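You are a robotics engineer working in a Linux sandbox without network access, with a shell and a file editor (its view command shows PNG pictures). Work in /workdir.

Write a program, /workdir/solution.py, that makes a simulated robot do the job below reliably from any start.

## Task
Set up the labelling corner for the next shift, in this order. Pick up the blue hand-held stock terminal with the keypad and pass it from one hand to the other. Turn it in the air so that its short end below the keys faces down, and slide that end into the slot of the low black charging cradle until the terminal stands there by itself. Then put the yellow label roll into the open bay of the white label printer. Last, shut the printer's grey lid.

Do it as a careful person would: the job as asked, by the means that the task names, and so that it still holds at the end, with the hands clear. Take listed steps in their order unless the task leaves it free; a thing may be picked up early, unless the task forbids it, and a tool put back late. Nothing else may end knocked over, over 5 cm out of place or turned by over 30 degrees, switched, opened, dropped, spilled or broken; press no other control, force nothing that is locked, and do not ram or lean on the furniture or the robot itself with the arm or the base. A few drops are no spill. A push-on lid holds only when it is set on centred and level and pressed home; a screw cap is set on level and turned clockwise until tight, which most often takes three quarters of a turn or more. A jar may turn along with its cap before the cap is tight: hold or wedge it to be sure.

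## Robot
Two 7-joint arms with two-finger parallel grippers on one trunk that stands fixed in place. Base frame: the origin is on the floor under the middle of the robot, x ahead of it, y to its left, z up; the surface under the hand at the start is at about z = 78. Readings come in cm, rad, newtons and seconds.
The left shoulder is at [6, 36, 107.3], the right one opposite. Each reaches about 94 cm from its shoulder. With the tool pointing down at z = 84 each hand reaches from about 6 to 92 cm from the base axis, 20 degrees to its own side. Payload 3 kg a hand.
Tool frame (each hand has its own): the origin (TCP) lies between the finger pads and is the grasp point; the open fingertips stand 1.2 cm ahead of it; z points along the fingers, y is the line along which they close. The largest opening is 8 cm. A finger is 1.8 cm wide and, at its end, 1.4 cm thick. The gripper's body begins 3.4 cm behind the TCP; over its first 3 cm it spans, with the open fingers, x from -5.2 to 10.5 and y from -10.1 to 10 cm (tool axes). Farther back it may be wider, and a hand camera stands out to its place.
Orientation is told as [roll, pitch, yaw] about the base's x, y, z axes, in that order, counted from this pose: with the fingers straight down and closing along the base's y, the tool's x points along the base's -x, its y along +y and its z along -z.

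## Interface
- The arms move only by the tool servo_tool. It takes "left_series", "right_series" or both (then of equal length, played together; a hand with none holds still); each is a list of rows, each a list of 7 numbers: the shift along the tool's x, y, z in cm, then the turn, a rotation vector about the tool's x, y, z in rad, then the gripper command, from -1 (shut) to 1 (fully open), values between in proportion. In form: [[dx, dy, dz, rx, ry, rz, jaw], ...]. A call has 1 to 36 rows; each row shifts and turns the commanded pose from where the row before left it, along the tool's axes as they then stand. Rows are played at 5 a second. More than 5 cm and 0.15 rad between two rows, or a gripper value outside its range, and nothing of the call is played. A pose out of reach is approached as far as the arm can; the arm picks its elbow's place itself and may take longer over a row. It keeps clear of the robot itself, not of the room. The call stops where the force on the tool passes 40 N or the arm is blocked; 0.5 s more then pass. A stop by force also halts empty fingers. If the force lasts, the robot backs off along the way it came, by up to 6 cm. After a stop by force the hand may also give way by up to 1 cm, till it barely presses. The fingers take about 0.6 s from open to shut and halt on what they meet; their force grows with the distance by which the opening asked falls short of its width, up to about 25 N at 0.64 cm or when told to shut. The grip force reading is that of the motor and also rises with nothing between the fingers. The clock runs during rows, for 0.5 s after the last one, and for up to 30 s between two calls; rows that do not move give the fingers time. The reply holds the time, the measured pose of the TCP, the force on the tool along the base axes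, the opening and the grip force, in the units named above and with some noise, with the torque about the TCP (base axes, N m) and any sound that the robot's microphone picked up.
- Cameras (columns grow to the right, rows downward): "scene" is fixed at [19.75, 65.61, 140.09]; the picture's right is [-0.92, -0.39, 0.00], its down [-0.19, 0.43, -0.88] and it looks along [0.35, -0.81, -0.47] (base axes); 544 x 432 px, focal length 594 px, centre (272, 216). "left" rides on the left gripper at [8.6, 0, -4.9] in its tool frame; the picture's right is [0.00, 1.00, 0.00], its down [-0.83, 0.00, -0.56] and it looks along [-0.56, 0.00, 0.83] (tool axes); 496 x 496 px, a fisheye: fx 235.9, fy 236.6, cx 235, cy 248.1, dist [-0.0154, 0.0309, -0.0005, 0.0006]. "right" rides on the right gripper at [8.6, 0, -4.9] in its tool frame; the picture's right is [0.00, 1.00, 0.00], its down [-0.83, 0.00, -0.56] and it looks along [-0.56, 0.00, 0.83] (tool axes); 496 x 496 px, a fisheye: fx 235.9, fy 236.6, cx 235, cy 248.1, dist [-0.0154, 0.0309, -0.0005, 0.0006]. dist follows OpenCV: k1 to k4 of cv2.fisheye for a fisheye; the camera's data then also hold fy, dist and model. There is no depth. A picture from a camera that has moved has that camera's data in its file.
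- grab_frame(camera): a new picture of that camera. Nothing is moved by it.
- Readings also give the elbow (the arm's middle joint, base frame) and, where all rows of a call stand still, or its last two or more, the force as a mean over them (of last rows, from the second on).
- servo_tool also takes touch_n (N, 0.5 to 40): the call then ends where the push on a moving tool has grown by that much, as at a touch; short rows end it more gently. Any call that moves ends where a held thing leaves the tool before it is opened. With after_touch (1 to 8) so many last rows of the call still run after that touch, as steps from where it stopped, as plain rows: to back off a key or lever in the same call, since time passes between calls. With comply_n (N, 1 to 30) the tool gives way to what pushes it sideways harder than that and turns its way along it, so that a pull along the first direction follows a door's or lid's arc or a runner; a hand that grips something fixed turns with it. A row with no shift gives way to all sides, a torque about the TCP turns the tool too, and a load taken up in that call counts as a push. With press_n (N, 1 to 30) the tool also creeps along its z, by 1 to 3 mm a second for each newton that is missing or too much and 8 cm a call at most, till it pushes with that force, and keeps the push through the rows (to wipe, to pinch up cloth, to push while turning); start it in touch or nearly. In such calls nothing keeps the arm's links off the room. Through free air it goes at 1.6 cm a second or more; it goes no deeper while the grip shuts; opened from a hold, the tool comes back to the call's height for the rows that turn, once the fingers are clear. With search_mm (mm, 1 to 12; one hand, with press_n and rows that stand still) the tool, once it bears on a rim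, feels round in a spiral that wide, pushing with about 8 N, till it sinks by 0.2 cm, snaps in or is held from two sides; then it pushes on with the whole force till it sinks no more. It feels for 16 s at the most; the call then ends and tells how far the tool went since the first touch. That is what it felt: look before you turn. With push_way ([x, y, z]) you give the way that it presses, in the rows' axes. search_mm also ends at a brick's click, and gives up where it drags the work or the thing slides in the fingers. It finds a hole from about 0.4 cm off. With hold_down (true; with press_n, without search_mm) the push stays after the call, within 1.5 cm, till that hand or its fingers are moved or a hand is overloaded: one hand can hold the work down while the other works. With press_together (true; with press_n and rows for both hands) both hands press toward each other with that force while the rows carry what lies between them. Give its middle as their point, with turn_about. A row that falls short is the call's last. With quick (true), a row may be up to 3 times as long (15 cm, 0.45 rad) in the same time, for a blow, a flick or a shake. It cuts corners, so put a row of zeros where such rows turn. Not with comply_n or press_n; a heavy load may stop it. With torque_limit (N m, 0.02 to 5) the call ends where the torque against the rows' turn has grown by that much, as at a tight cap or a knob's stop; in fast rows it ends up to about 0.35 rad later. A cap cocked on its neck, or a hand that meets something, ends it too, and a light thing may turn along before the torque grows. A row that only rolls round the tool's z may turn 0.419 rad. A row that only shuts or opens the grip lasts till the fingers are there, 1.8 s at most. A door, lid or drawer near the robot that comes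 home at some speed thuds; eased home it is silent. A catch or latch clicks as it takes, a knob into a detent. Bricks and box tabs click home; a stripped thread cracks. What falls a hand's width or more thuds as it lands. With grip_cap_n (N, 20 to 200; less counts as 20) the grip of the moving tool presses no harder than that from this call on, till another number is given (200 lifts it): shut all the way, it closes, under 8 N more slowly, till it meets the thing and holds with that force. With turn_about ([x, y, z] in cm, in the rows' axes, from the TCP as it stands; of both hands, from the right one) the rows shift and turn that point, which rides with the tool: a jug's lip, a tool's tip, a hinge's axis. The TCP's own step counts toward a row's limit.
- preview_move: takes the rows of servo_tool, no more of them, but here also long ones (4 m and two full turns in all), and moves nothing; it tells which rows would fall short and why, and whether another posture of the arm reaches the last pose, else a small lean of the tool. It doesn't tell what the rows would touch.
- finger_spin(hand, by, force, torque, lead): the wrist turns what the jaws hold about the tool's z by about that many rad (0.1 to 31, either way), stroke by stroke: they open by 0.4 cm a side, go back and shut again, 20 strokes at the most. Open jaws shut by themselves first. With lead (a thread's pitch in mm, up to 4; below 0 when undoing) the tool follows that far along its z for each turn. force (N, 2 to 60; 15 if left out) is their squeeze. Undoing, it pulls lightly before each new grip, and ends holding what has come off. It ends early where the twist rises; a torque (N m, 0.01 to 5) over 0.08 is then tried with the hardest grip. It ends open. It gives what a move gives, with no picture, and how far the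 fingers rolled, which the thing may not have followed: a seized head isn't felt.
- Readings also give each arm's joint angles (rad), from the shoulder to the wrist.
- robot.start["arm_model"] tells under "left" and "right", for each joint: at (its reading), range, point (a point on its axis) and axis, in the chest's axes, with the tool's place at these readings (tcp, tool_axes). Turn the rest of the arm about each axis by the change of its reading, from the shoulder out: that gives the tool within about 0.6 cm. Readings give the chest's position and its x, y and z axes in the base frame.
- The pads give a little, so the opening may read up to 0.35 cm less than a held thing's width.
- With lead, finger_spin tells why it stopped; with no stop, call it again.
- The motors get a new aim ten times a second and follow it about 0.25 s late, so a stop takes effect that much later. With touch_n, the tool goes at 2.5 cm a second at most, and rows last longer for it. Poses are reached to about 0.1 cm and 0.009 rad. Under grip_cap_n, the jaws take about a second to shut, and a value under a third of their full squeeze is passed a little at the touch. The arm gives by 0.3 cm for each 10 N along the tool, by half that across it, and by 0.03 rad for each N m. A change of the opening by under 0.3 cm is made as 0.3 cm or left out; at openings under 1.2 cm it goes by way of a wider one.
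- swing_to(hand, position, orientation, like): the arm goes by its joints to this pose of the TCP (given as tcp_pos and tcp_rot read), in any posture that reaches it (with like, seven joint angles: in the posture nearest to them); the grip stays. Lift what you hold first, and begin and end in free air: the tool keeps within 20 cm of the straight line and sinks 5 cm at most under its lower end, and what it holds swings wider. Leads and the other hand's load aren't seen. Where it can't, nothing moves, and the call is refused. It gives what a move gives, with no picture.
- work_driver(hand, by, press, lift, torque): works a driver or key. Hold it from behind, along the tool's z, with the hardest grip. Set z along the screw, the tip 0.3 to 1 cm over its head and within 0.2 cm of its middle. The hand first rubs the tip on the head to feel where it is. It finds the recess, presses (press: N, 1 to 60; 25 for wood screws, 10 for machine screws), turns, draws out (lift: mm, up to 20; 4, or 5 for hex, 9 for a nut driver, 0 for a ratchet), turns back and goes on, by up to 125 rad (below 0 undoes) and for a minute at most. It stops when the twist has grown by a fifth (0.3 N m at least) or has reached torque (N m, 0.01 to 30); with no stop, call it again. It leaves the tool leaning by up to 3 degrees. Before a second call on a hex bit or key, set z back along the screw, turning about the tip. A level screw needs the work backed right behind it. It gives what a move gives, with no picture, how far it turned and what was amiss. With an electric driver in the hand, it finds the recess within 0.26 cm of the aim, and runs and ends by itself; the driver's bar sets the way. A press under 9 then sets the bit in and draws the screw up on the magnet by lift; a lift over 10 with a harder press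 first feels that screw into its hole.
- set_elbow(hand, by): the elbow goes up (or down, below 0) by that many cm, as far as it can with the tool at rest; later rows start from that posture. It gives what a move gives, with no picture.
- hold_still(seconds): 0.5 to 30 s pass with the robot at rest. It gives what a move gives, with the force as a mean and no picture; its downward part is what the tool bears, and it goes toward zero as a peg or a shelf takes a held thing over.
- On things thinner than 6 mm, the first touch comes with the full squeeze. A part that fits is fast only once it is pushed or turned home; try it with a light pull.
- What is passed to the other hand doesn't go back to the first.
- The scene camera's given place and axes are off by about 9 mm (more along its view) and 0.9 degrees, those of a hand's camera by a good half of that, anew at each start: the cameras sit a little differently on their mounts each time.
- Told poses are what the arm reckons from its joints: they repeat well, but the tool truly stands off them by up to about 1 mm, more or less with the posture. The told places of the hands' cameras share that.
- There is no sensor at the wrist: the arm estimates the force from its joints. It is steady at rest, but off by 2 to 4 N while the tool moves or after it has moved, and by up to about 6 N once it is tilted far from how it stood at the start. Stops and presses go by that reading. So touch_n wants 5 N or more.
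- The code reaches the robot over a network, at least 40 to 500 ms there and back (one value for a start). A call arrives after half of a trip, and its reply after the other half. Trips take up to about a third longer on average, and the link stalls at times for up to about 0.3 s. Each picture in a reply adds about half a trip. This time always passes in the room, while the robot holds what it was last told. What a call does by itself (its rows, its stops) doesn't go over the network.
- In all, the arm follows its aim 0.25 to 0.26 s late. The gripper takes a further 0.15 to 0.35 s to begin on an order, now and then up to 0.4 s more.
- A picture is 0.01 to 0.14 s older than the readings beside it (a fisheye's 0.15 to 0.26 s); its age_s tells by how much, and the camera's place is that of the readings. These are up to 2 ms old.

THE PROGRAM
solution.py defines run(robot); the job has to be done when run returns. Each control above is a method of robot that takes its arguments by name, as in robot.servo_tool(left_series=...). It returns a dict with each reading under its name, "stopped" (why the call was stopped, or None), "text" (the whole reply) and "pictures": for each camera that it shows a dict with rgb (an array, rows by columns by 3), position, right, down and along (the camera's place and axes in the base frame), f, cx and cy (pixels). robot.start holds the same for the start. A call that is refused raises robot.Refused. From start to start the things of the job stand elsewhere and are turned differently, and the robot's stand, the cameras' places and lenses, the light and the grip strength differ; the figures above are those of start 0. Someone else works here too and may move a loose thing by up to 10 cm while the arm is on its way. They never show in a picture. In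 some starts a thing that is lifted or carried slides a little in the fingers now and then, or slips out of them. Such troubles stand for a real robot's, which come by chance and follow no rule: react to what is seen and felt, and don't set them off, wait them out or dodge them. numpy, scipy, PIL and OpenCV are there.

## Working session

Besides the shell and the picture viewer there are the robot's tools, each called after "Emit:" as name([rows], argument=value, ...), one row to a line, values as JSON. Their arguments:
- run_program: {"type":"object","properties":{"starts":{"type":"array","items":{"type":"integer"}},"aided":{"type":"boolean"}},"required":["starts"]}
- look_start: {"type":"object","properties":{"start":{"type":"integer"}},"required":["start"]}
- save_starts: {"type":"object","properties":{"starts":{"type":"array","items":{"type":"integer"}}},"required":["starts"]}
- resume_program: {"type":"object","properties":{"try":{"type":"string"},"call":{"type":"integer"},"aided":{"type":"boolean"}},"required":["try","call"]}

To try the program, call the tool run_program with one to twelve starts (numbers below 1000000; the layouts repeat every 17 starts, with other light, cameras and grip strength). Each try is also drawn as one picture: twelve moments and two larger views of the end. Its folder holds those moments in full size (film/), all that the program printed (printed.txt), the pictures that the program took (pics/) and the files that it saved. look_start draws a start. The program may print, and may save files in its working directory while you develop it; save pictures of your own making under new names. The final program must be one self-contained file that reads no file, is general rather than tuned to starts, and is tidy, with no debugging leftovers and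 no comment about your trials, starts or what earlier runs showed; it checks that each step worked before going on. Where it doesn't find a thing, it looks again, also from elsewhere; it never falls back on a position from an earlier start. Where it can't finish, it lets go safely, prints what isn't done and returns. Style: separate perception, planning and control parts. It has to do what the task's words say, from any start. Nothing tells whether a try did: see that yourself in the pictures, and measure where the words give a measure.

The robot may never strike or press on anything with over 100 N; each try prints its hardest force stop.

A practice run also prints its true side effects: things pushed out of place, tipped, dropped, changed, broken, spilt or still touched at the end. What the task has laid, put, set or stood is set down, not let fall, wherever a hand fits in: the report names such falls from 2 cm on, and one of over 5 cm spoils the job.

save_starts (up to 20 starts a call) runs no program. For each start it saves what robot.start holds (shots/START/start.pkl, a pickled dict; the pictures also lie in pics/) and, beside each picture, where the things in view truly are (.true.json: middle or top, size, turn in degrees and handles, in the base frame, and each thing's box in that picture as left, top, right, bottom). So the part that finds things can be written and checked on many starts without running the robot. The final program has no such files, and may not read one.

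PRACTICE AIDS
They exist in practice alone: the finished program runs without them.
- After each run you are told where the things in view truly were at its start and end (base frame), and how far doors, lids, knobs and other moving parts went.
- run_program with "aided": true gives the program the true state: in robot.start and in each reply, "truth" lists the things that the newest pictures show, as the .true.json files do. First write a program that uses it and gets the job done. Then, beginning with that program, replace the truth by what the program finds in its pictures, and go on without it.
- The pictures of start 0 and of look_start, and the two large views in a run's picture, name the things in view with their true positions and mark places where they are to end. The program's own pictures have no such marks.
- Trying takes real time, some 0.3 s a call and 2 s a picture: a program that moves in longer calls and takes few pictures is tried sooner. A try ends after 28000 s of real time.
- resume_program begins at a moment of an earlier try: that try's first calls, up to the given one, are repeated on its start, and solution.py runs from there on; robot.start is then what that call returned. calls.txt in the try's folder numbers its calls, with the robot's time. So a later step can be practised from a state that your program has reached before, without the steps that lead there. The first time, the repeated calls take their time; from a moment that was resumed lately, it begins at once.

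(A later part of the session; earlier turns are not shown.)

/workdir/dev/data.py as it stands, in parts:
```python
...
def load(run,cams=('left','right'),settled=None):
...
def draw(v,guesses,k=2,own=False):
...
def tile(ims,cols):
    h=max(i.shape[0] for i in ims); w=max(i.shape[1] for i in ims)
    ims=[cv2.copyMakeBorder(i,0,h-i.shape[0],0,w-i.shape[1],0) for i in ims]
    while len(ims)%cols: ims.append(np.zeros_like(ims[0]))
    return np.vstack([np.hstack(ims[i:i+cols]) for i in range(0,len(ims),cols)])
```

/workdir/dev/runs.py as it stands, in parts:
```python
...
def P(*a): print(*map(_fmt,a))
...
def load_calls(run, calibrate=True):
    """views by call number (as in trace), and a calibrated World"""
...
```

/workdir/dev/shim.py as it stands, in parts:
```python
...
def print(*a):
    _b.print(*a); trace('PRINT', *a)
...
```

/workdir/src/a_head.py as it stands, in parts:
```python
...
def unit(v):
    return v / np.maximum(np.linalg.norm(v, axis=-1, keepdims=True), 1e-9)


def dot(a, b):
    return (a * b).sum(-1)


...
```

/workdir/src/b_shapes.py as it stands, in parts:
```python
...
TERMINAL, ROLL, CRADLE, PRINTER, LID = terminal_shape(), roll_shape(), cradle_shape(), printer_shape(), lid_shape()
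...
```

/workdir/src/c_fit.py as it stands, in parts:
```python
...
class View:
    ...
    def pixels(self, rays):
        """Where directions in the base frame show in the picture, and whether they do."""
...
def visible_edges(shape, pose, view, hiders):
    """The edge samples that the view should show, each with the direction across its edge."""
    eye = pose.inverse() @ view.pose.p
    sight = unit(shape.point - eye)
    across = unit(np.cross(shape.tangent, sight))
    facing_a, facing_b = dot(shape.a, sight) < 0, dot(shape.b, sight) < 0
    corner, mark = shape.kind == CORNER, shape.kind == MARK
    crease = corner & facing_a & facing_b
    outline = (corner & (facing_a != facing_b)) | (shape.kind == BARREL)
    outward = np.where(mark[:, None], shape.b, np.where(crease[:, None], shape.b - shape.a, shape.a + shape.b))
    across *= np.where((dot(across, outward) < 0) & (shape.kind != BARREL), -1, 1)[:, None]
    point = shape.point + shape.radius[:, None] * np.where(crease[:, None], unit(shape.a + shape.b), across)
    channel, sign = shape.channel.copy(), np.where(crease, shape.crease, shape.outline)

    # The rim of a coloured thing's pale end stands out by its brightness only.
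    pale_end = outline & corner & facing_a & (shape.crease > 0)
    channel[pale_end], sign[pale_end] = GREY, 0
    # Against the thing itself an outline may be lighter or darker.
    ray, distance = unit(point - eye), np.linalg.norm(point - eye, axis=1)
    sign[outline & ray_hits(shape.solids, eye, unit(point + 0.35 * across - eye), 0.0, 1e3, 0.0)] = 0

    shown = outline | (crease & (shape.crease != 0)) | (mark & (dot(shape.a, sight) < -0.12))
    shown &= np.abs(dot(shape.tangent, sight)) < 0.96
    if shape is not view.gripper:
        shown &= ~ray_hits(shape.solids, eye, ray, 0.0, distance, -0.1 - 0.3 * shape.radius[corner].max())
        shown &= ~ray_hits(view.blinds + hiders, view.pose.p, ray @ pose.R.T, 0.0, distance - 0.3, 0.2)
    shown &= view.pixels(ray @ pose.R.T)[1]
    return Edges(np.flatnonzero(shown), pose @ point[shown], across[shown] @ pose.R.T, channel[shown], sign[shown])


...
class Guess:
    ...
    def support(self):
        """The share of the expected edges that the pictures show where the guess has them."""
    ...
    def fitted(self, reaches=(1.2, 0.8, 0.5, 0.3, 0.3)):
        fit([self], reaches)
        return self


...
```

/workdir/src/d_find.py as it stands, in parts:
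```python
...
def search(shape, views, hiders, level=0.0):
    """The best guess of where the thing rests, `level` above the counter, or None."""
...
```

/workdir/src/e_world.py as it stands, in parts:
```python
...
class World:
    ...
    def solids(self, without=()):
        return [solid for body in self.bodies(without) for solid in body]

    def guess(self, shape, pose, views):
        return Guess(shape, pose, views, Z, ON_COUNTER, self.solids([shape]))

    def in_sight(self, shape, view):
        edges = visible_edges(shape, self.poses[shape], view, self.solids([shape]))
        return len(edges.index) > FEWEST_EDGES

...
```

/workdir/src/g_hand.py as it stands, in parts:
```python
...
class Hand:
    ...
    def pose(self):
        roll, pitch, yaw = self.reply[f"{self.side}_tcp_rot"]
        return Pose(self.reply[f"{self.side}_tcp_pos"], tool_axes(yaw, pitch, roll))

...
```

```bash
cd /workdir && cut -c1-260 runs/005_start13/printed.txt | head -30; sed -n 1,60p runs/005_start13/calls.txt | cut -c1-200 | tail -22; grep -n "def run" -A60 dev/e4.py | sed -n 1,70p | cut -c1-200
```

```text
8 10.6 s grab_frame
9 12.5 s servo_tool
10 15.0 s servo_tool
11 15.2 s grab_frame
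12 17.8 s servo_tool
13 18.0 s grab_frame
14 21.4 s servo_tool
15 21.6 s grab_frame
16 23.6 s servo_tool
17 23.7 s grab_frame
18 26.3 s servo_tool
19 26.5 s grab_frame
20 27.9 s servo_tool
21 28.1 s grab_frame
22 30.5 s servo_tool
23 32.6 s servo_tool
24 32.7 s grab_frame
25 34.2 s servo_tool
26 34.4 s grab_frame
27 36.1 s hold_still
28 36.3 s grab_frame
29 36.6 s grab_frame
7:def run(robot):
8-    b=Bot(robot)
9-    try: job(robot,b)
10-    finally: b.save()
11-def job(robot,b):
12-    K={}
13-    def look(c,name=None,h=None):
14-        r=b.shot(c,name or '')
15-        for t in r['truth']: K[t['name']]=t
16-        t=tr(r,name)
17-        if t:
18-            rel=''
19-            if h: p,R=b.pose(h); rel=np.round(R.T@(np.array(t['centre'])-p),2)
20-            print('  TRUE',name,{k:v for k,v in t.items() if k in('centre','yaw','tilt','now')},rel)
21-        return t
22-    def held(h,w):
23-        if abs(b.st[h+'_grip_width']-w)>0.5:
24-            print('LOST',b.st['text']); robot.hold_still(seconds=1); look('scene'); look(h); 
25-            print([ (K[n]['centre'],K[n]['yaw'],K[n]['tilt']) for n in ('stock terminal','label roll')]); return False
26-        return True
27-    for t in robot.start['truth']: K[t['name']]=t
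28-    for p,R in [([58,14,106],D(0,10,0)),([62,24,104],D(0,5,-70)),([58,8,104],D(-25,10,0)),([50,25,108],D(0,-10,-20))]:
29-        b.go('left',p,R); look('left')
30-    b.go('left',[45,35,112],D(-30,0,0))
31-    for p,R in [([42,-15,108],D(0,25,0)),([52,-15,104],D(0,15,60)),([55,-2,104],D(0,5,-30)),([45,-15,102],D(25,0,0))]:
32-        b.go('right',p,R); look('right')
33-    N_='stock terminal'
34-    for i in range(3):
35-        T=np.array(K[N_]['centre']); yaw=K[N_]['yaw']+90; R=D(0,8,yaw); L=-D(0,0,yaw)[:,0]
36-        g=T-0.5*L+[0,0,0.5]
37-        b.go('right',g+[0,0,10],R); look('right',N_)
38-        b.go('right',g+[0,0,4],R); look('right',N_)
39-        if np.linalg.norm(T-K[N_]['centre'])<0.3: break
40-        print('MOVED')
41-    b.go('right',g,R,step=1,touch_n=8)
42-    b.grip('right',-1,5); look('right',N_,'right')
43-    b.go('right',g+[0,0,12],R,step=2); look('right',N_,'right')
44-    if not held('right',7): return
45-    X=Rot.from_euler('x',20,degrees=True).as_matrix()
46-    b.go('right',[42,0,96.],X@D(0,8,90)); t=look('right',N_,'right')
47-    if not held('right',7): return
48-    p,R=b.pose('right'); L=X@[0,1,0]; N=X@[0,0,1]; C=np.array(t['centre'])
49-    RL=np.column_stack([np.cross(N,L),np.cross(-L,np.cross(N,L)),-L])
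50-    b.jaw['left']=0.2
51-    b.go('left',C+L*13,RL); look('left',N_,'right')
52-    if not held('right',7): return
53-    b.go('left',C+L*5.25,RL,step=1,touch_n=8)
54-    b.grip('left',-1,5); b.grip('right',1,5)
55-    b.go('right',p+N*8,R,step=1.5); look('right',N_,'left')
56-    b.go('right',[42,-22,108],D(0,0,45)); 
57-    if not held('left',2.4): return
58-    b.go('left',[52,15,100],D(0,0,-90)); look('left',N_,'left')
59-    if not held('left',2.4): return
60-    W=np.array(K['charging cradle well']['top'])
61-    b.go('left',W+[-6,0,13+6],D(0,0,-90)); t=look('left',N_,'left')
62-    if not held('left',2.4): return
63-    o=b.pose('left')[0]-t['centre']+[0,0,7.75]
64-    b.go('left',W+o+[0,0,6],D(0,0,-90))
65-    b.go('left',W+o+[0,0,-1],D(0,0,-90),step=0.5,touch_n=8); look('left',N_,'left')
66-    b.grip('left',0.3,5)
67-    b.go('left',W+[0,0,20],D(0,0,-90),step=1.5)
```

```bash
cd /workdir && ls runs/005_start13; python - <<'EOF'
import pickle,numpy as np
for e in pickle.load(open('/workdir/runs/005_start13/log.pkl','rb'))[-6:]:
    t=[ (t['centre'],t['yaw'],t['tilt']) for t in (e['reply'].get('truth') or []) if t['name']=='stock terminal']
    print(e['cam'],e['tag'],e['st']['t'],e['st']['right_tcp_pos'],e['st']['right_grip_width'],t, (e['st'].get('stopped') or '')[:200])
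st=pickle.load(open('/workdir/shots/0/start.pkl','rb'))
m=st['arm_model']['right']; P=np.array(m['point']); 
print(np.linalg.norm(P[3]-P[0])+np.linalg.norm(P[4]-P[3]), np.linalg.norm((P[6]-P[5])), np.linalg.norm(P[6]-m['tcp']))
print([k for k in st if k not in('pictures','arm_model','text')])
for s in range(17):
    st=pickle.load(open(f'/workdir/shots/{s}/start.pkl','rb')); print(s, st.get('chest position'), st['arm_model']['right']['point'][0], end='; ')
EOF
wc -c runs/005_start13/printed.txt
```

```text
calls.txt
film
film.png
log.pkl
pics
printed.txt
solution.py
trace.txt
right stock terminal 26.3 [49.31, 7.95, 89.7] 7.99 [([49.8, 8.0, 79.2], -90.0, 90)] 
right stock terminal 27.9 [49.31, 7.99, 83.67] 7.99 [([49.8, 8.0, 79.2], -90.0, 90)] 
right stock terminal 32.6 [49.23, 7.98, 79.68] 7.01 [([49.7, 8.0, 79.2], -90.0, 90)] 
right stock terminal 34.2 [49.24, 8.02, 85.85] 2.66 [([49.8, 8.0, 79.2], -90.0, 90)] stopped in row 4 (right hand): the held thing left the tool; the commanded pose is now the measured one
scene  34.2 [49.24, 8.02, 85.85] 2.66 [([49.8, 8.0, 79.2], -90.0, 90)] stopped in row 4 (right hand): the held thing left the tool; the commanded pose is now the measured one
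right  34.2 [49.24, 8.02, 85.85] 2.66 [([49.8, 8.0, 79.2], -90.0, 90)] stopped in row 4 (right hand): the held thing left the tool; the commanded pose is now the measured one
71.93114362335595 13.849981949446724 10.000000000000002
['stopped', 't', 'left_tcp_pos', 'left_tcp_rot', 'left_force', 'left_ft_torque', 'left_grip_width', 'left_grasp_force', 'left_joint angles', 'left_elbow', 'right_tcp_pos', 'right_tcp_rot', 'right_force', 'right_ft_torque', 'right_grip_width', 'right_grasp_force', 'right_joint angles', 'right_elbow', 'chest position', 'chest axes']
0 [0.01, 0.02, 107.31] [6.0, -36.0, 0.0]; 1 [-0.01, -0.0, 107.28] [6.0, -36.0, 0.0]; 2 [-0.02, 0.01, 107.32] [6.0, -36.0, 0.0]; 3 [-0.0, 0.01, 107.3] [6.0, -36.0, 0.0]; 4 [-0.01, -0.0, 107.3] [6.0, -36.0, 0.0]; 5 [0.01, -0.0, 107.3] [6.0, -36.0, 0.0]; 6 [0.01, -0.01, 107.3] [6.0, -36.0, 0.0]; 7 [0.0, 0.01, 107.31] [6.0, -36.0, 0.0]; 8 [-0.01, -0.0, 107.28] [6.0, -36.0, 0.0]; 9 [-0.01, 0.02, 107.3] [6.0, -36.0, 0.0]; 10 [0.01, -0.01, 107.3] [6.0, -36.0, 0.0]; 11 [0.0, -0.01, 107.31] [6.0, -36.0, 0.0]; 12 [-0.02, -0.0, 107.29] [6.0, -36.0, 0.0]; 13 [-0.01, -0.01, 107.3] [6.0, -36.0, 0.0]; 14 [0.01, 0.01, 107.29] [6.0, -36.0, 0.0]; 15 [-0.02, 0.02, 107.3] [6.0, -36.0, 0.0]; 16 [-0.0, -0.01, 107.31] [6.0, -36.0, 0.0]; 0 runs/005_start13/printed.txt
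```

```bash
cd /workdir && cat > /tmp/a.py <<'EOF'
exec(open('/workdir/dev/runs.py').read())
V,w=load_calls('007_start2')
ims=[]
def crop(im,v,p,k,r):
    uv=(v.pixels(p-v.pose.p)[0]*k).astype(int); x0,y0=np.clip(uv-r,0,im.shape[0]-2*r); return im[y0:y0+2*r,x0:x0+2*r]
for n,sh,k in ((80,ROLL,3),(83,ROLL,2),(60,CRADLE,4),(63,CRADLE,3),(10,CRADLE,4),(23,CRADLE,5)):
    v=V[n]
    g=w.guess(sh,w.poses[sh],[v]); g.hiders=w.solids([sh,TERMINAL]); g.fitted()
    P(n,g.support(),g.pose)
    ims.append(crop(draw(v,[g],k=k),v,g.pose.p+(2*Z if sh is CRADLE else 0),k,230))
cv2.imwrite('/tmp/o.png',tile(ims,3))
EOF
python /tmp/a.py
```

```text
80 0.73 <24.67 -9.04 81.09|-0.0 0.0 0.0>
83 0.70 <24.71 -9.04 81.10|-0.0 0.0 0.0>
60 0.89 <75.07 14.89 77.92|-0.0 -0.0 0.2>
63 0.70 <75.10 14.93 77.92|-0.0 -0.0 -0.4>
10 0.99 <74.95 14.94 77.92|-0.0 -0.0 0.1>
23 0.72 <74.89 14.85 77.92|-0.0 -0.0 0.4>
```

View /tmp/o.png

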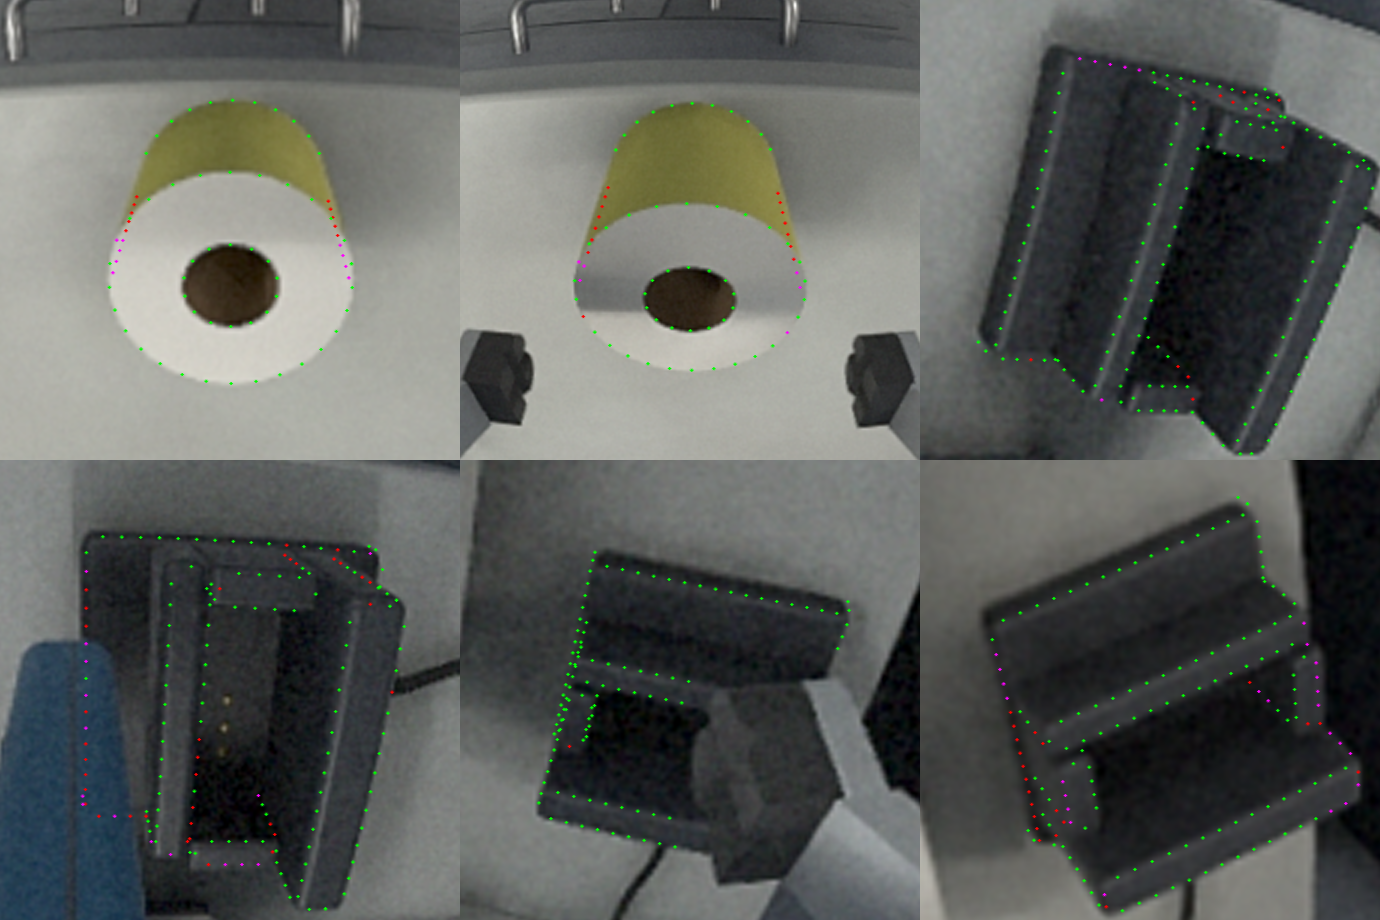

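```bash
cd /workdir && python - <<'EOF'
def sub(p, old, new, count=1):
    s=open(p).read(); assert old in s, (p, old); open(p,'w').write(s.replace(old,new) if count==0 else s.replace(old,new,count))
sub('src/c_fit.py','''    point = shape.point + shape.radius[:, None] * np.where(crease[:, None], unit(shape.a + shape.b), across)
''','''    # A round edge shows its outline where the line of sight grazes it.
    square = shape.point - eye - dot(shape.point - eye, shape.tangent)[:, None] * shape.tangent
    graze = np.minimum(shape.radius / np.maximum(np.linalg.norm(square, axis=1), 1e-9), 0.9)[:, None] * outline[:, None]
    across = across * np.sqrt(1 - graze ** 2) - unit(square) * graze
    point = shape.point + shape.radius[:, None] * np.where(crease[:, None], unit(shape.a + shape.b), across)
''')
EOF
cat > /tmp/a.py <<'EOF'
exec(open('/workdir/dev/runs.py').read())
# support statistics in single views: true thing, and best false candidate
for run in ('007_start2','007_start5','007_start13','007_start15'):
    V,w=load_calls(run)
    out={sh:[] for sh in w.poses}
    first=dict(w.poses)
    for n,v in list(V.items()):
        for sh in first:
            if sh is TERMINAL and n>30 or sh is ROLL and n>85 or n>75 and run.endswith('15') or sh is PRINTER and n>100: continue
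            if not w.in_sight(sh,v): continue
            g=w.guess(sh,first[sh],[v]).fitted()
            out[sh].append('%d:%.2f/%.1f'%(n,g.support(),np.linalg.norm(g.pose.p-first[sh].p)))
    print(run)
    for sh in out: print('  ',sh.name,' '.join(out[sh]))
EOF
python /tmp/a.py
```

```text
007_start2
   printer 4:0.99/0.0 7:0.96/0.0 10:1.00/0.0 14:0.99/0.1 17:0.96/0.0 20:0.96/0.0 23:0.99/0.0 27:0.96/0.2 42:0.99/0.1 45:0.98/0.1 48:1.00/0.1 56:0.99/0.3 60:0.83/0.1 63:0.57/0.3 66:0.51/0.7 69:0.65/0.4 75:0.98/0.1 80:0.95/0.5 95:0.82/0.1
   cradle 4:0.84/0.1 7:0.84/0.1 10:0.98/0.0 14:0.81/0.3 17:0.71/0.2 20:0.91/0.1 23:0.72/0.1 42:0.83/0.5 45:0.85/0.4 48:0.85/0.5 60:0.88/0.1 63:0.70/0.2 66:0.59/0.1 69:0.63/0.1 75:0.79/0.1 95:0.51/0.1 104:0.55/0.1 116:0.60/0.1
   terminal 4:0.99/0.0 7:0.92/0.1 10:1.00/0.0 14:0.97/0.0 17:0.95/0.1 20:0.98/0.0 23:1.00/0.0 27:1.00/0.0 30:1.00/0.1
   label roll 7:0.97/0.1 14:0.93/0.0 20:0.97/0.0 42:1.00/0.1 45:0.99/0.1 48:1.00/0.1 56:0.96/0.1 60:0.99/0.1 63:0.95/0.0 66:0.96/0.1 69:1.00/0.1 80:0.96/0.1 83:0.96/0.1
007_start5
   printer 4:0.97/0.1 7:0.95/0.1 10:0.98/0.0 14:0.99/0.0 17:0.92/0.1 20:0.95/0.1 23:1.00/0.0 27:0.98/0.3 30:0.82/0.8 42:0.91/0.3 45:0.91/0.3 48:0.91/0.3 56:0.44/0.3 60:0.73/0.1 63:0.43/0.4 66:0.51/0.1 69:0.71/0.2 75:0.96/0.0 81:0.95/0.2 84:0.78/1.0 89:0.67/2.0 96:0.81/0.1
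   cradle 4:0.80/0.1 7:0.82/0.0 10:0.72/0.0 17:0.66/0.4 20:0.71/0.2 23:0.72/0.0 27:0.75/0.2 42:0.82/0.3 45:0.80/0.3 48:0.83/0.3 60:0.85/0.1 63:0.56/0.1 66:0.52/0.1 69:0.62/0.1 75:0.81/0.1 81:0.65/0.4 84:0.92/0.6 89:0.94/1.0 96:0.57/0.1 105:0.56/0.1 119:0.62/0.1
   terminal 4:0.97/0.0 7:0.91/0.1 10:1.00/0.0 14:0.96/0.0 17:0.94/0.1 20:0.96/0.0 23:1.00/0.0 27:1.00/0.2 30:1.00/0.2
   label roll 7:0.99/0.1 14:0.97/0.0 20:0.97/0.0 27:1.00/0.2 42:0.64/0.1 45:0.64/0.2 48:0.64/0.2 60:0.97/0.1 63:1.00/0.2 81:0.97/0.1 84:0.99/0.1
007_start13
   printer 4:0.99/0.0 7:0.97/0.0 10:0.92/0.0 14:0.97/0.1 17:0.94/0.0 20:0.92/0.0 23:1.00/0.0 27:0.97/0.2 42:1.00/0.3 45:1.00/0.2 48:1.00/0.2 56:0.93/0.0 60:0.86/0.0 63:0.51/0.1 66:0.51/0.1 69:0.75/0.2 75:0.96/0.1 80:0.89/0.3 83:0.89/0.9 88:0.96/0.9 95:0.87/0.1
   cradle 4:0.77/0.1 7:0.81/0.1 10:0.65/0.0 17:0.66/0.4 23:0.70/0.1 42:0.74/0.4 45:0.82/0.4 48:0.80/0.4 60:0.83/0.1 63:0.60/0.2 66:0.65/0.2 69:0.64/0.2 75:0.81/0.1 95:0.53/0.2 104:0.49/0.2
   terminal 4:0.96/0.0 7:0.96/0.0 10:1.00/0.0 14:0.93/0.1 17:0.94/0.1 20:0.93/0.0 23:1.00/0.0 27:0.97/0.1 30:0.97/0.1
   label roll 4:0.97/0.0 7:0.95/0.1 10:0.96/0.1 14:0.95/0.0 17:0.94/0.0 20:0.94/0.0 23:0.99/0.1 27:1.00/0.4 56:0.20/2.2 60:0.17/0.7 80:0.98/0.1 83:1.00/0.1
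007_start15
   printer 4:0.99/0.1 7:0.94/0.0 10:1.00/0.0 14:0.98/0.0 17:0.91/0.0 20:0.94/0.0 23:1.00/0.0 27:0.99/0.1 42:0.90/0.1 45:0.90/0.1 48:0.90/0.1 56:0.07/0.9 60:0.57/0.0 63:0.56/0.4 66:0.67/0.2 69:0.68/0.1 73:0.40/0.4
   cradle 4:0.84/0.2 7:0.89/0.1 10:0.81/0.1 17:0.65/0.3 20:0.84/0.5 23:0.70/0.1 27:0.73/0.5 42:0.67/0.5 45:0.75/0.6 48:0.77/0.6 60:0.85/0.1 63:0.58/0.1 66:0.57/0.1 69:0.43/0.1 73:0.57/0.2
   terminal 4:0.98/0.0 7:0.97/0.0 10:1.00/0.0 14:0.95/0.0 17:0.92/0.2 20:0.93/0.1 23:1.00/0.0 27:0.97/0.1 30:0.95/0.1
   label roll 4:1.00/0.0 7:0.97/0.1 10:0.97/0.1 14:0.95/0.0 17:0.93/0.1 20:0.92/0.0 23:0.95/0.1 27:0.99/0.1 56:0.24/4.9 60:0.08/0.5
```

```bash
cd /workdir && cat > /tmp/a.py <<'EOF'
exec(open('/workdir/dev/runs.py').read())
import time
SE=[]
def trace(*a):
    if a[0]=='seed': SE.append(a[1:])
for run in ('007_start2','007_start5','007_start13','007_start15'):
    V,w=load_calls(run); first=dict(w.poses)
    worst={sh:[] for sh in first}
    for n,v in list(V.items()):
        if n in (45,48,66,69,73,76,79,84): continue
        for sh in first:
            SE.clear(); search(sh,[v],w.solids([sh]))
            for name,score,share,pose in SE:
                if np.linalg.norm((pose.p-first[sh].p)[:2])>3: worst[sh].append((share,score,n,pose))
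    print(run)
    for sh in worst: P('  ',sh.name,*[(a,b,n,p.p.round()) for a,b,n,p in sorted(worst[sh],key=lambda x:-x[0])[:3]])
EOF
time python /tmp/a.py
```

```text
007_start2
   printer (0.58 0.09 95 [66. -1. 78.]) (0.49 0.13 56 [ 60. -48.  78.]) (0.43 0.14 20 [65. -1. 78.])
   cradle (0.63 0.62 80 [56. 30. 78.]) (0.56 0.54 4 [79. 15. 78.]) (0.55 0.49 60 [80. 14. 78.])
   terminal (0.67 0.54 95 [88. 24. 82.]) (0.67 0.54 95 [88. 24. 82.]) (0.67 0.54 95 [88. 24. 82.])
   label roll (0.59 0.26 63 [21. -9. 81.]) (0.57 0.35 7 [ 21. -10.  81.]) (0.55 0.87 63 [29. -5. 81.])
007_start5
   printer (0.42 0.15 81 [67. -7. 78.]) (0.39 0.19 4 [95. 12. 78.]) (0.34 0.24 17 [63. -1. 78.])
   cradle (0.68 0.40 30 [56. 28. 78.]) (0.58 0.56 7 [ 81. -48.  78.]) (0.56 0.61 4 [79. 15. 78.])
   terminal (0.82 0.71 63 [70.  9. 79.]) (0.82 0.71 63 [70.  9. 79.]) (0.72 0.70 105 [80. 18. 82.])
   label roll (0.39 0.96 56 [ 85. -54.  81.]) (0.39 0.89 60 [33.  7. 81.]) (0.36 0.96 20 [32.  2. 81.])
007_start13
   printer (0.58 0.06 95 [71.  4. 78.]) (0.49 0.22 17 [70.  4. 78.]) (0.40 0.25 17 [68.  4. 78.])
   cradle (0.77 0.49 7 [ 89. -43.  78.]) (0.56 0.42 83 [ 85. -20.  78.]) (0.53 0.33 88 [ 75. -22.  78.])
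   terminal (0.72 0.60 56 [ 90. -21.  79.]) (0.72 0.60 56 [ 90. -21.  79.]) (0.65 0.44 75 [95. 16. 82.])
   label roll (0.55 0.87 7 [ 63. -23.  81.]) (0.49 0.82 4 [ 62. -23.  81.]) (0.46 0.52 4 [ 89. -54.  81.])
007_start15
   printer (0.55 0.26 7 [ 20. -35.  78.]) (0.49 0.24 17 [70.  4. 78.]) (0.41 0.26 17 [68.  4. 78.])
   cradle (0.76 0.58 7 [ 90. -43.  78.]) (0.56 0.58 20 [ 93. -22.  78.]) (0.50 0.41 30 [56. 33. 78.])
   terminal (0.76 0.77 63 [76. 16. 79.]) (0.76 0.77 63 [76. 16. 79.]) (0.71 0.76 63 [76. 12. 79.])
   label roll (0.47 0.45 10 [ 91. -54.  81.]) (0.44 0.85 4 [ 64. -15.  81.]) (0.44 0.87 7 [ 64. -13.  81.])
real	3m43.160s
user	3m43.813s
sys	0m0.748s
```

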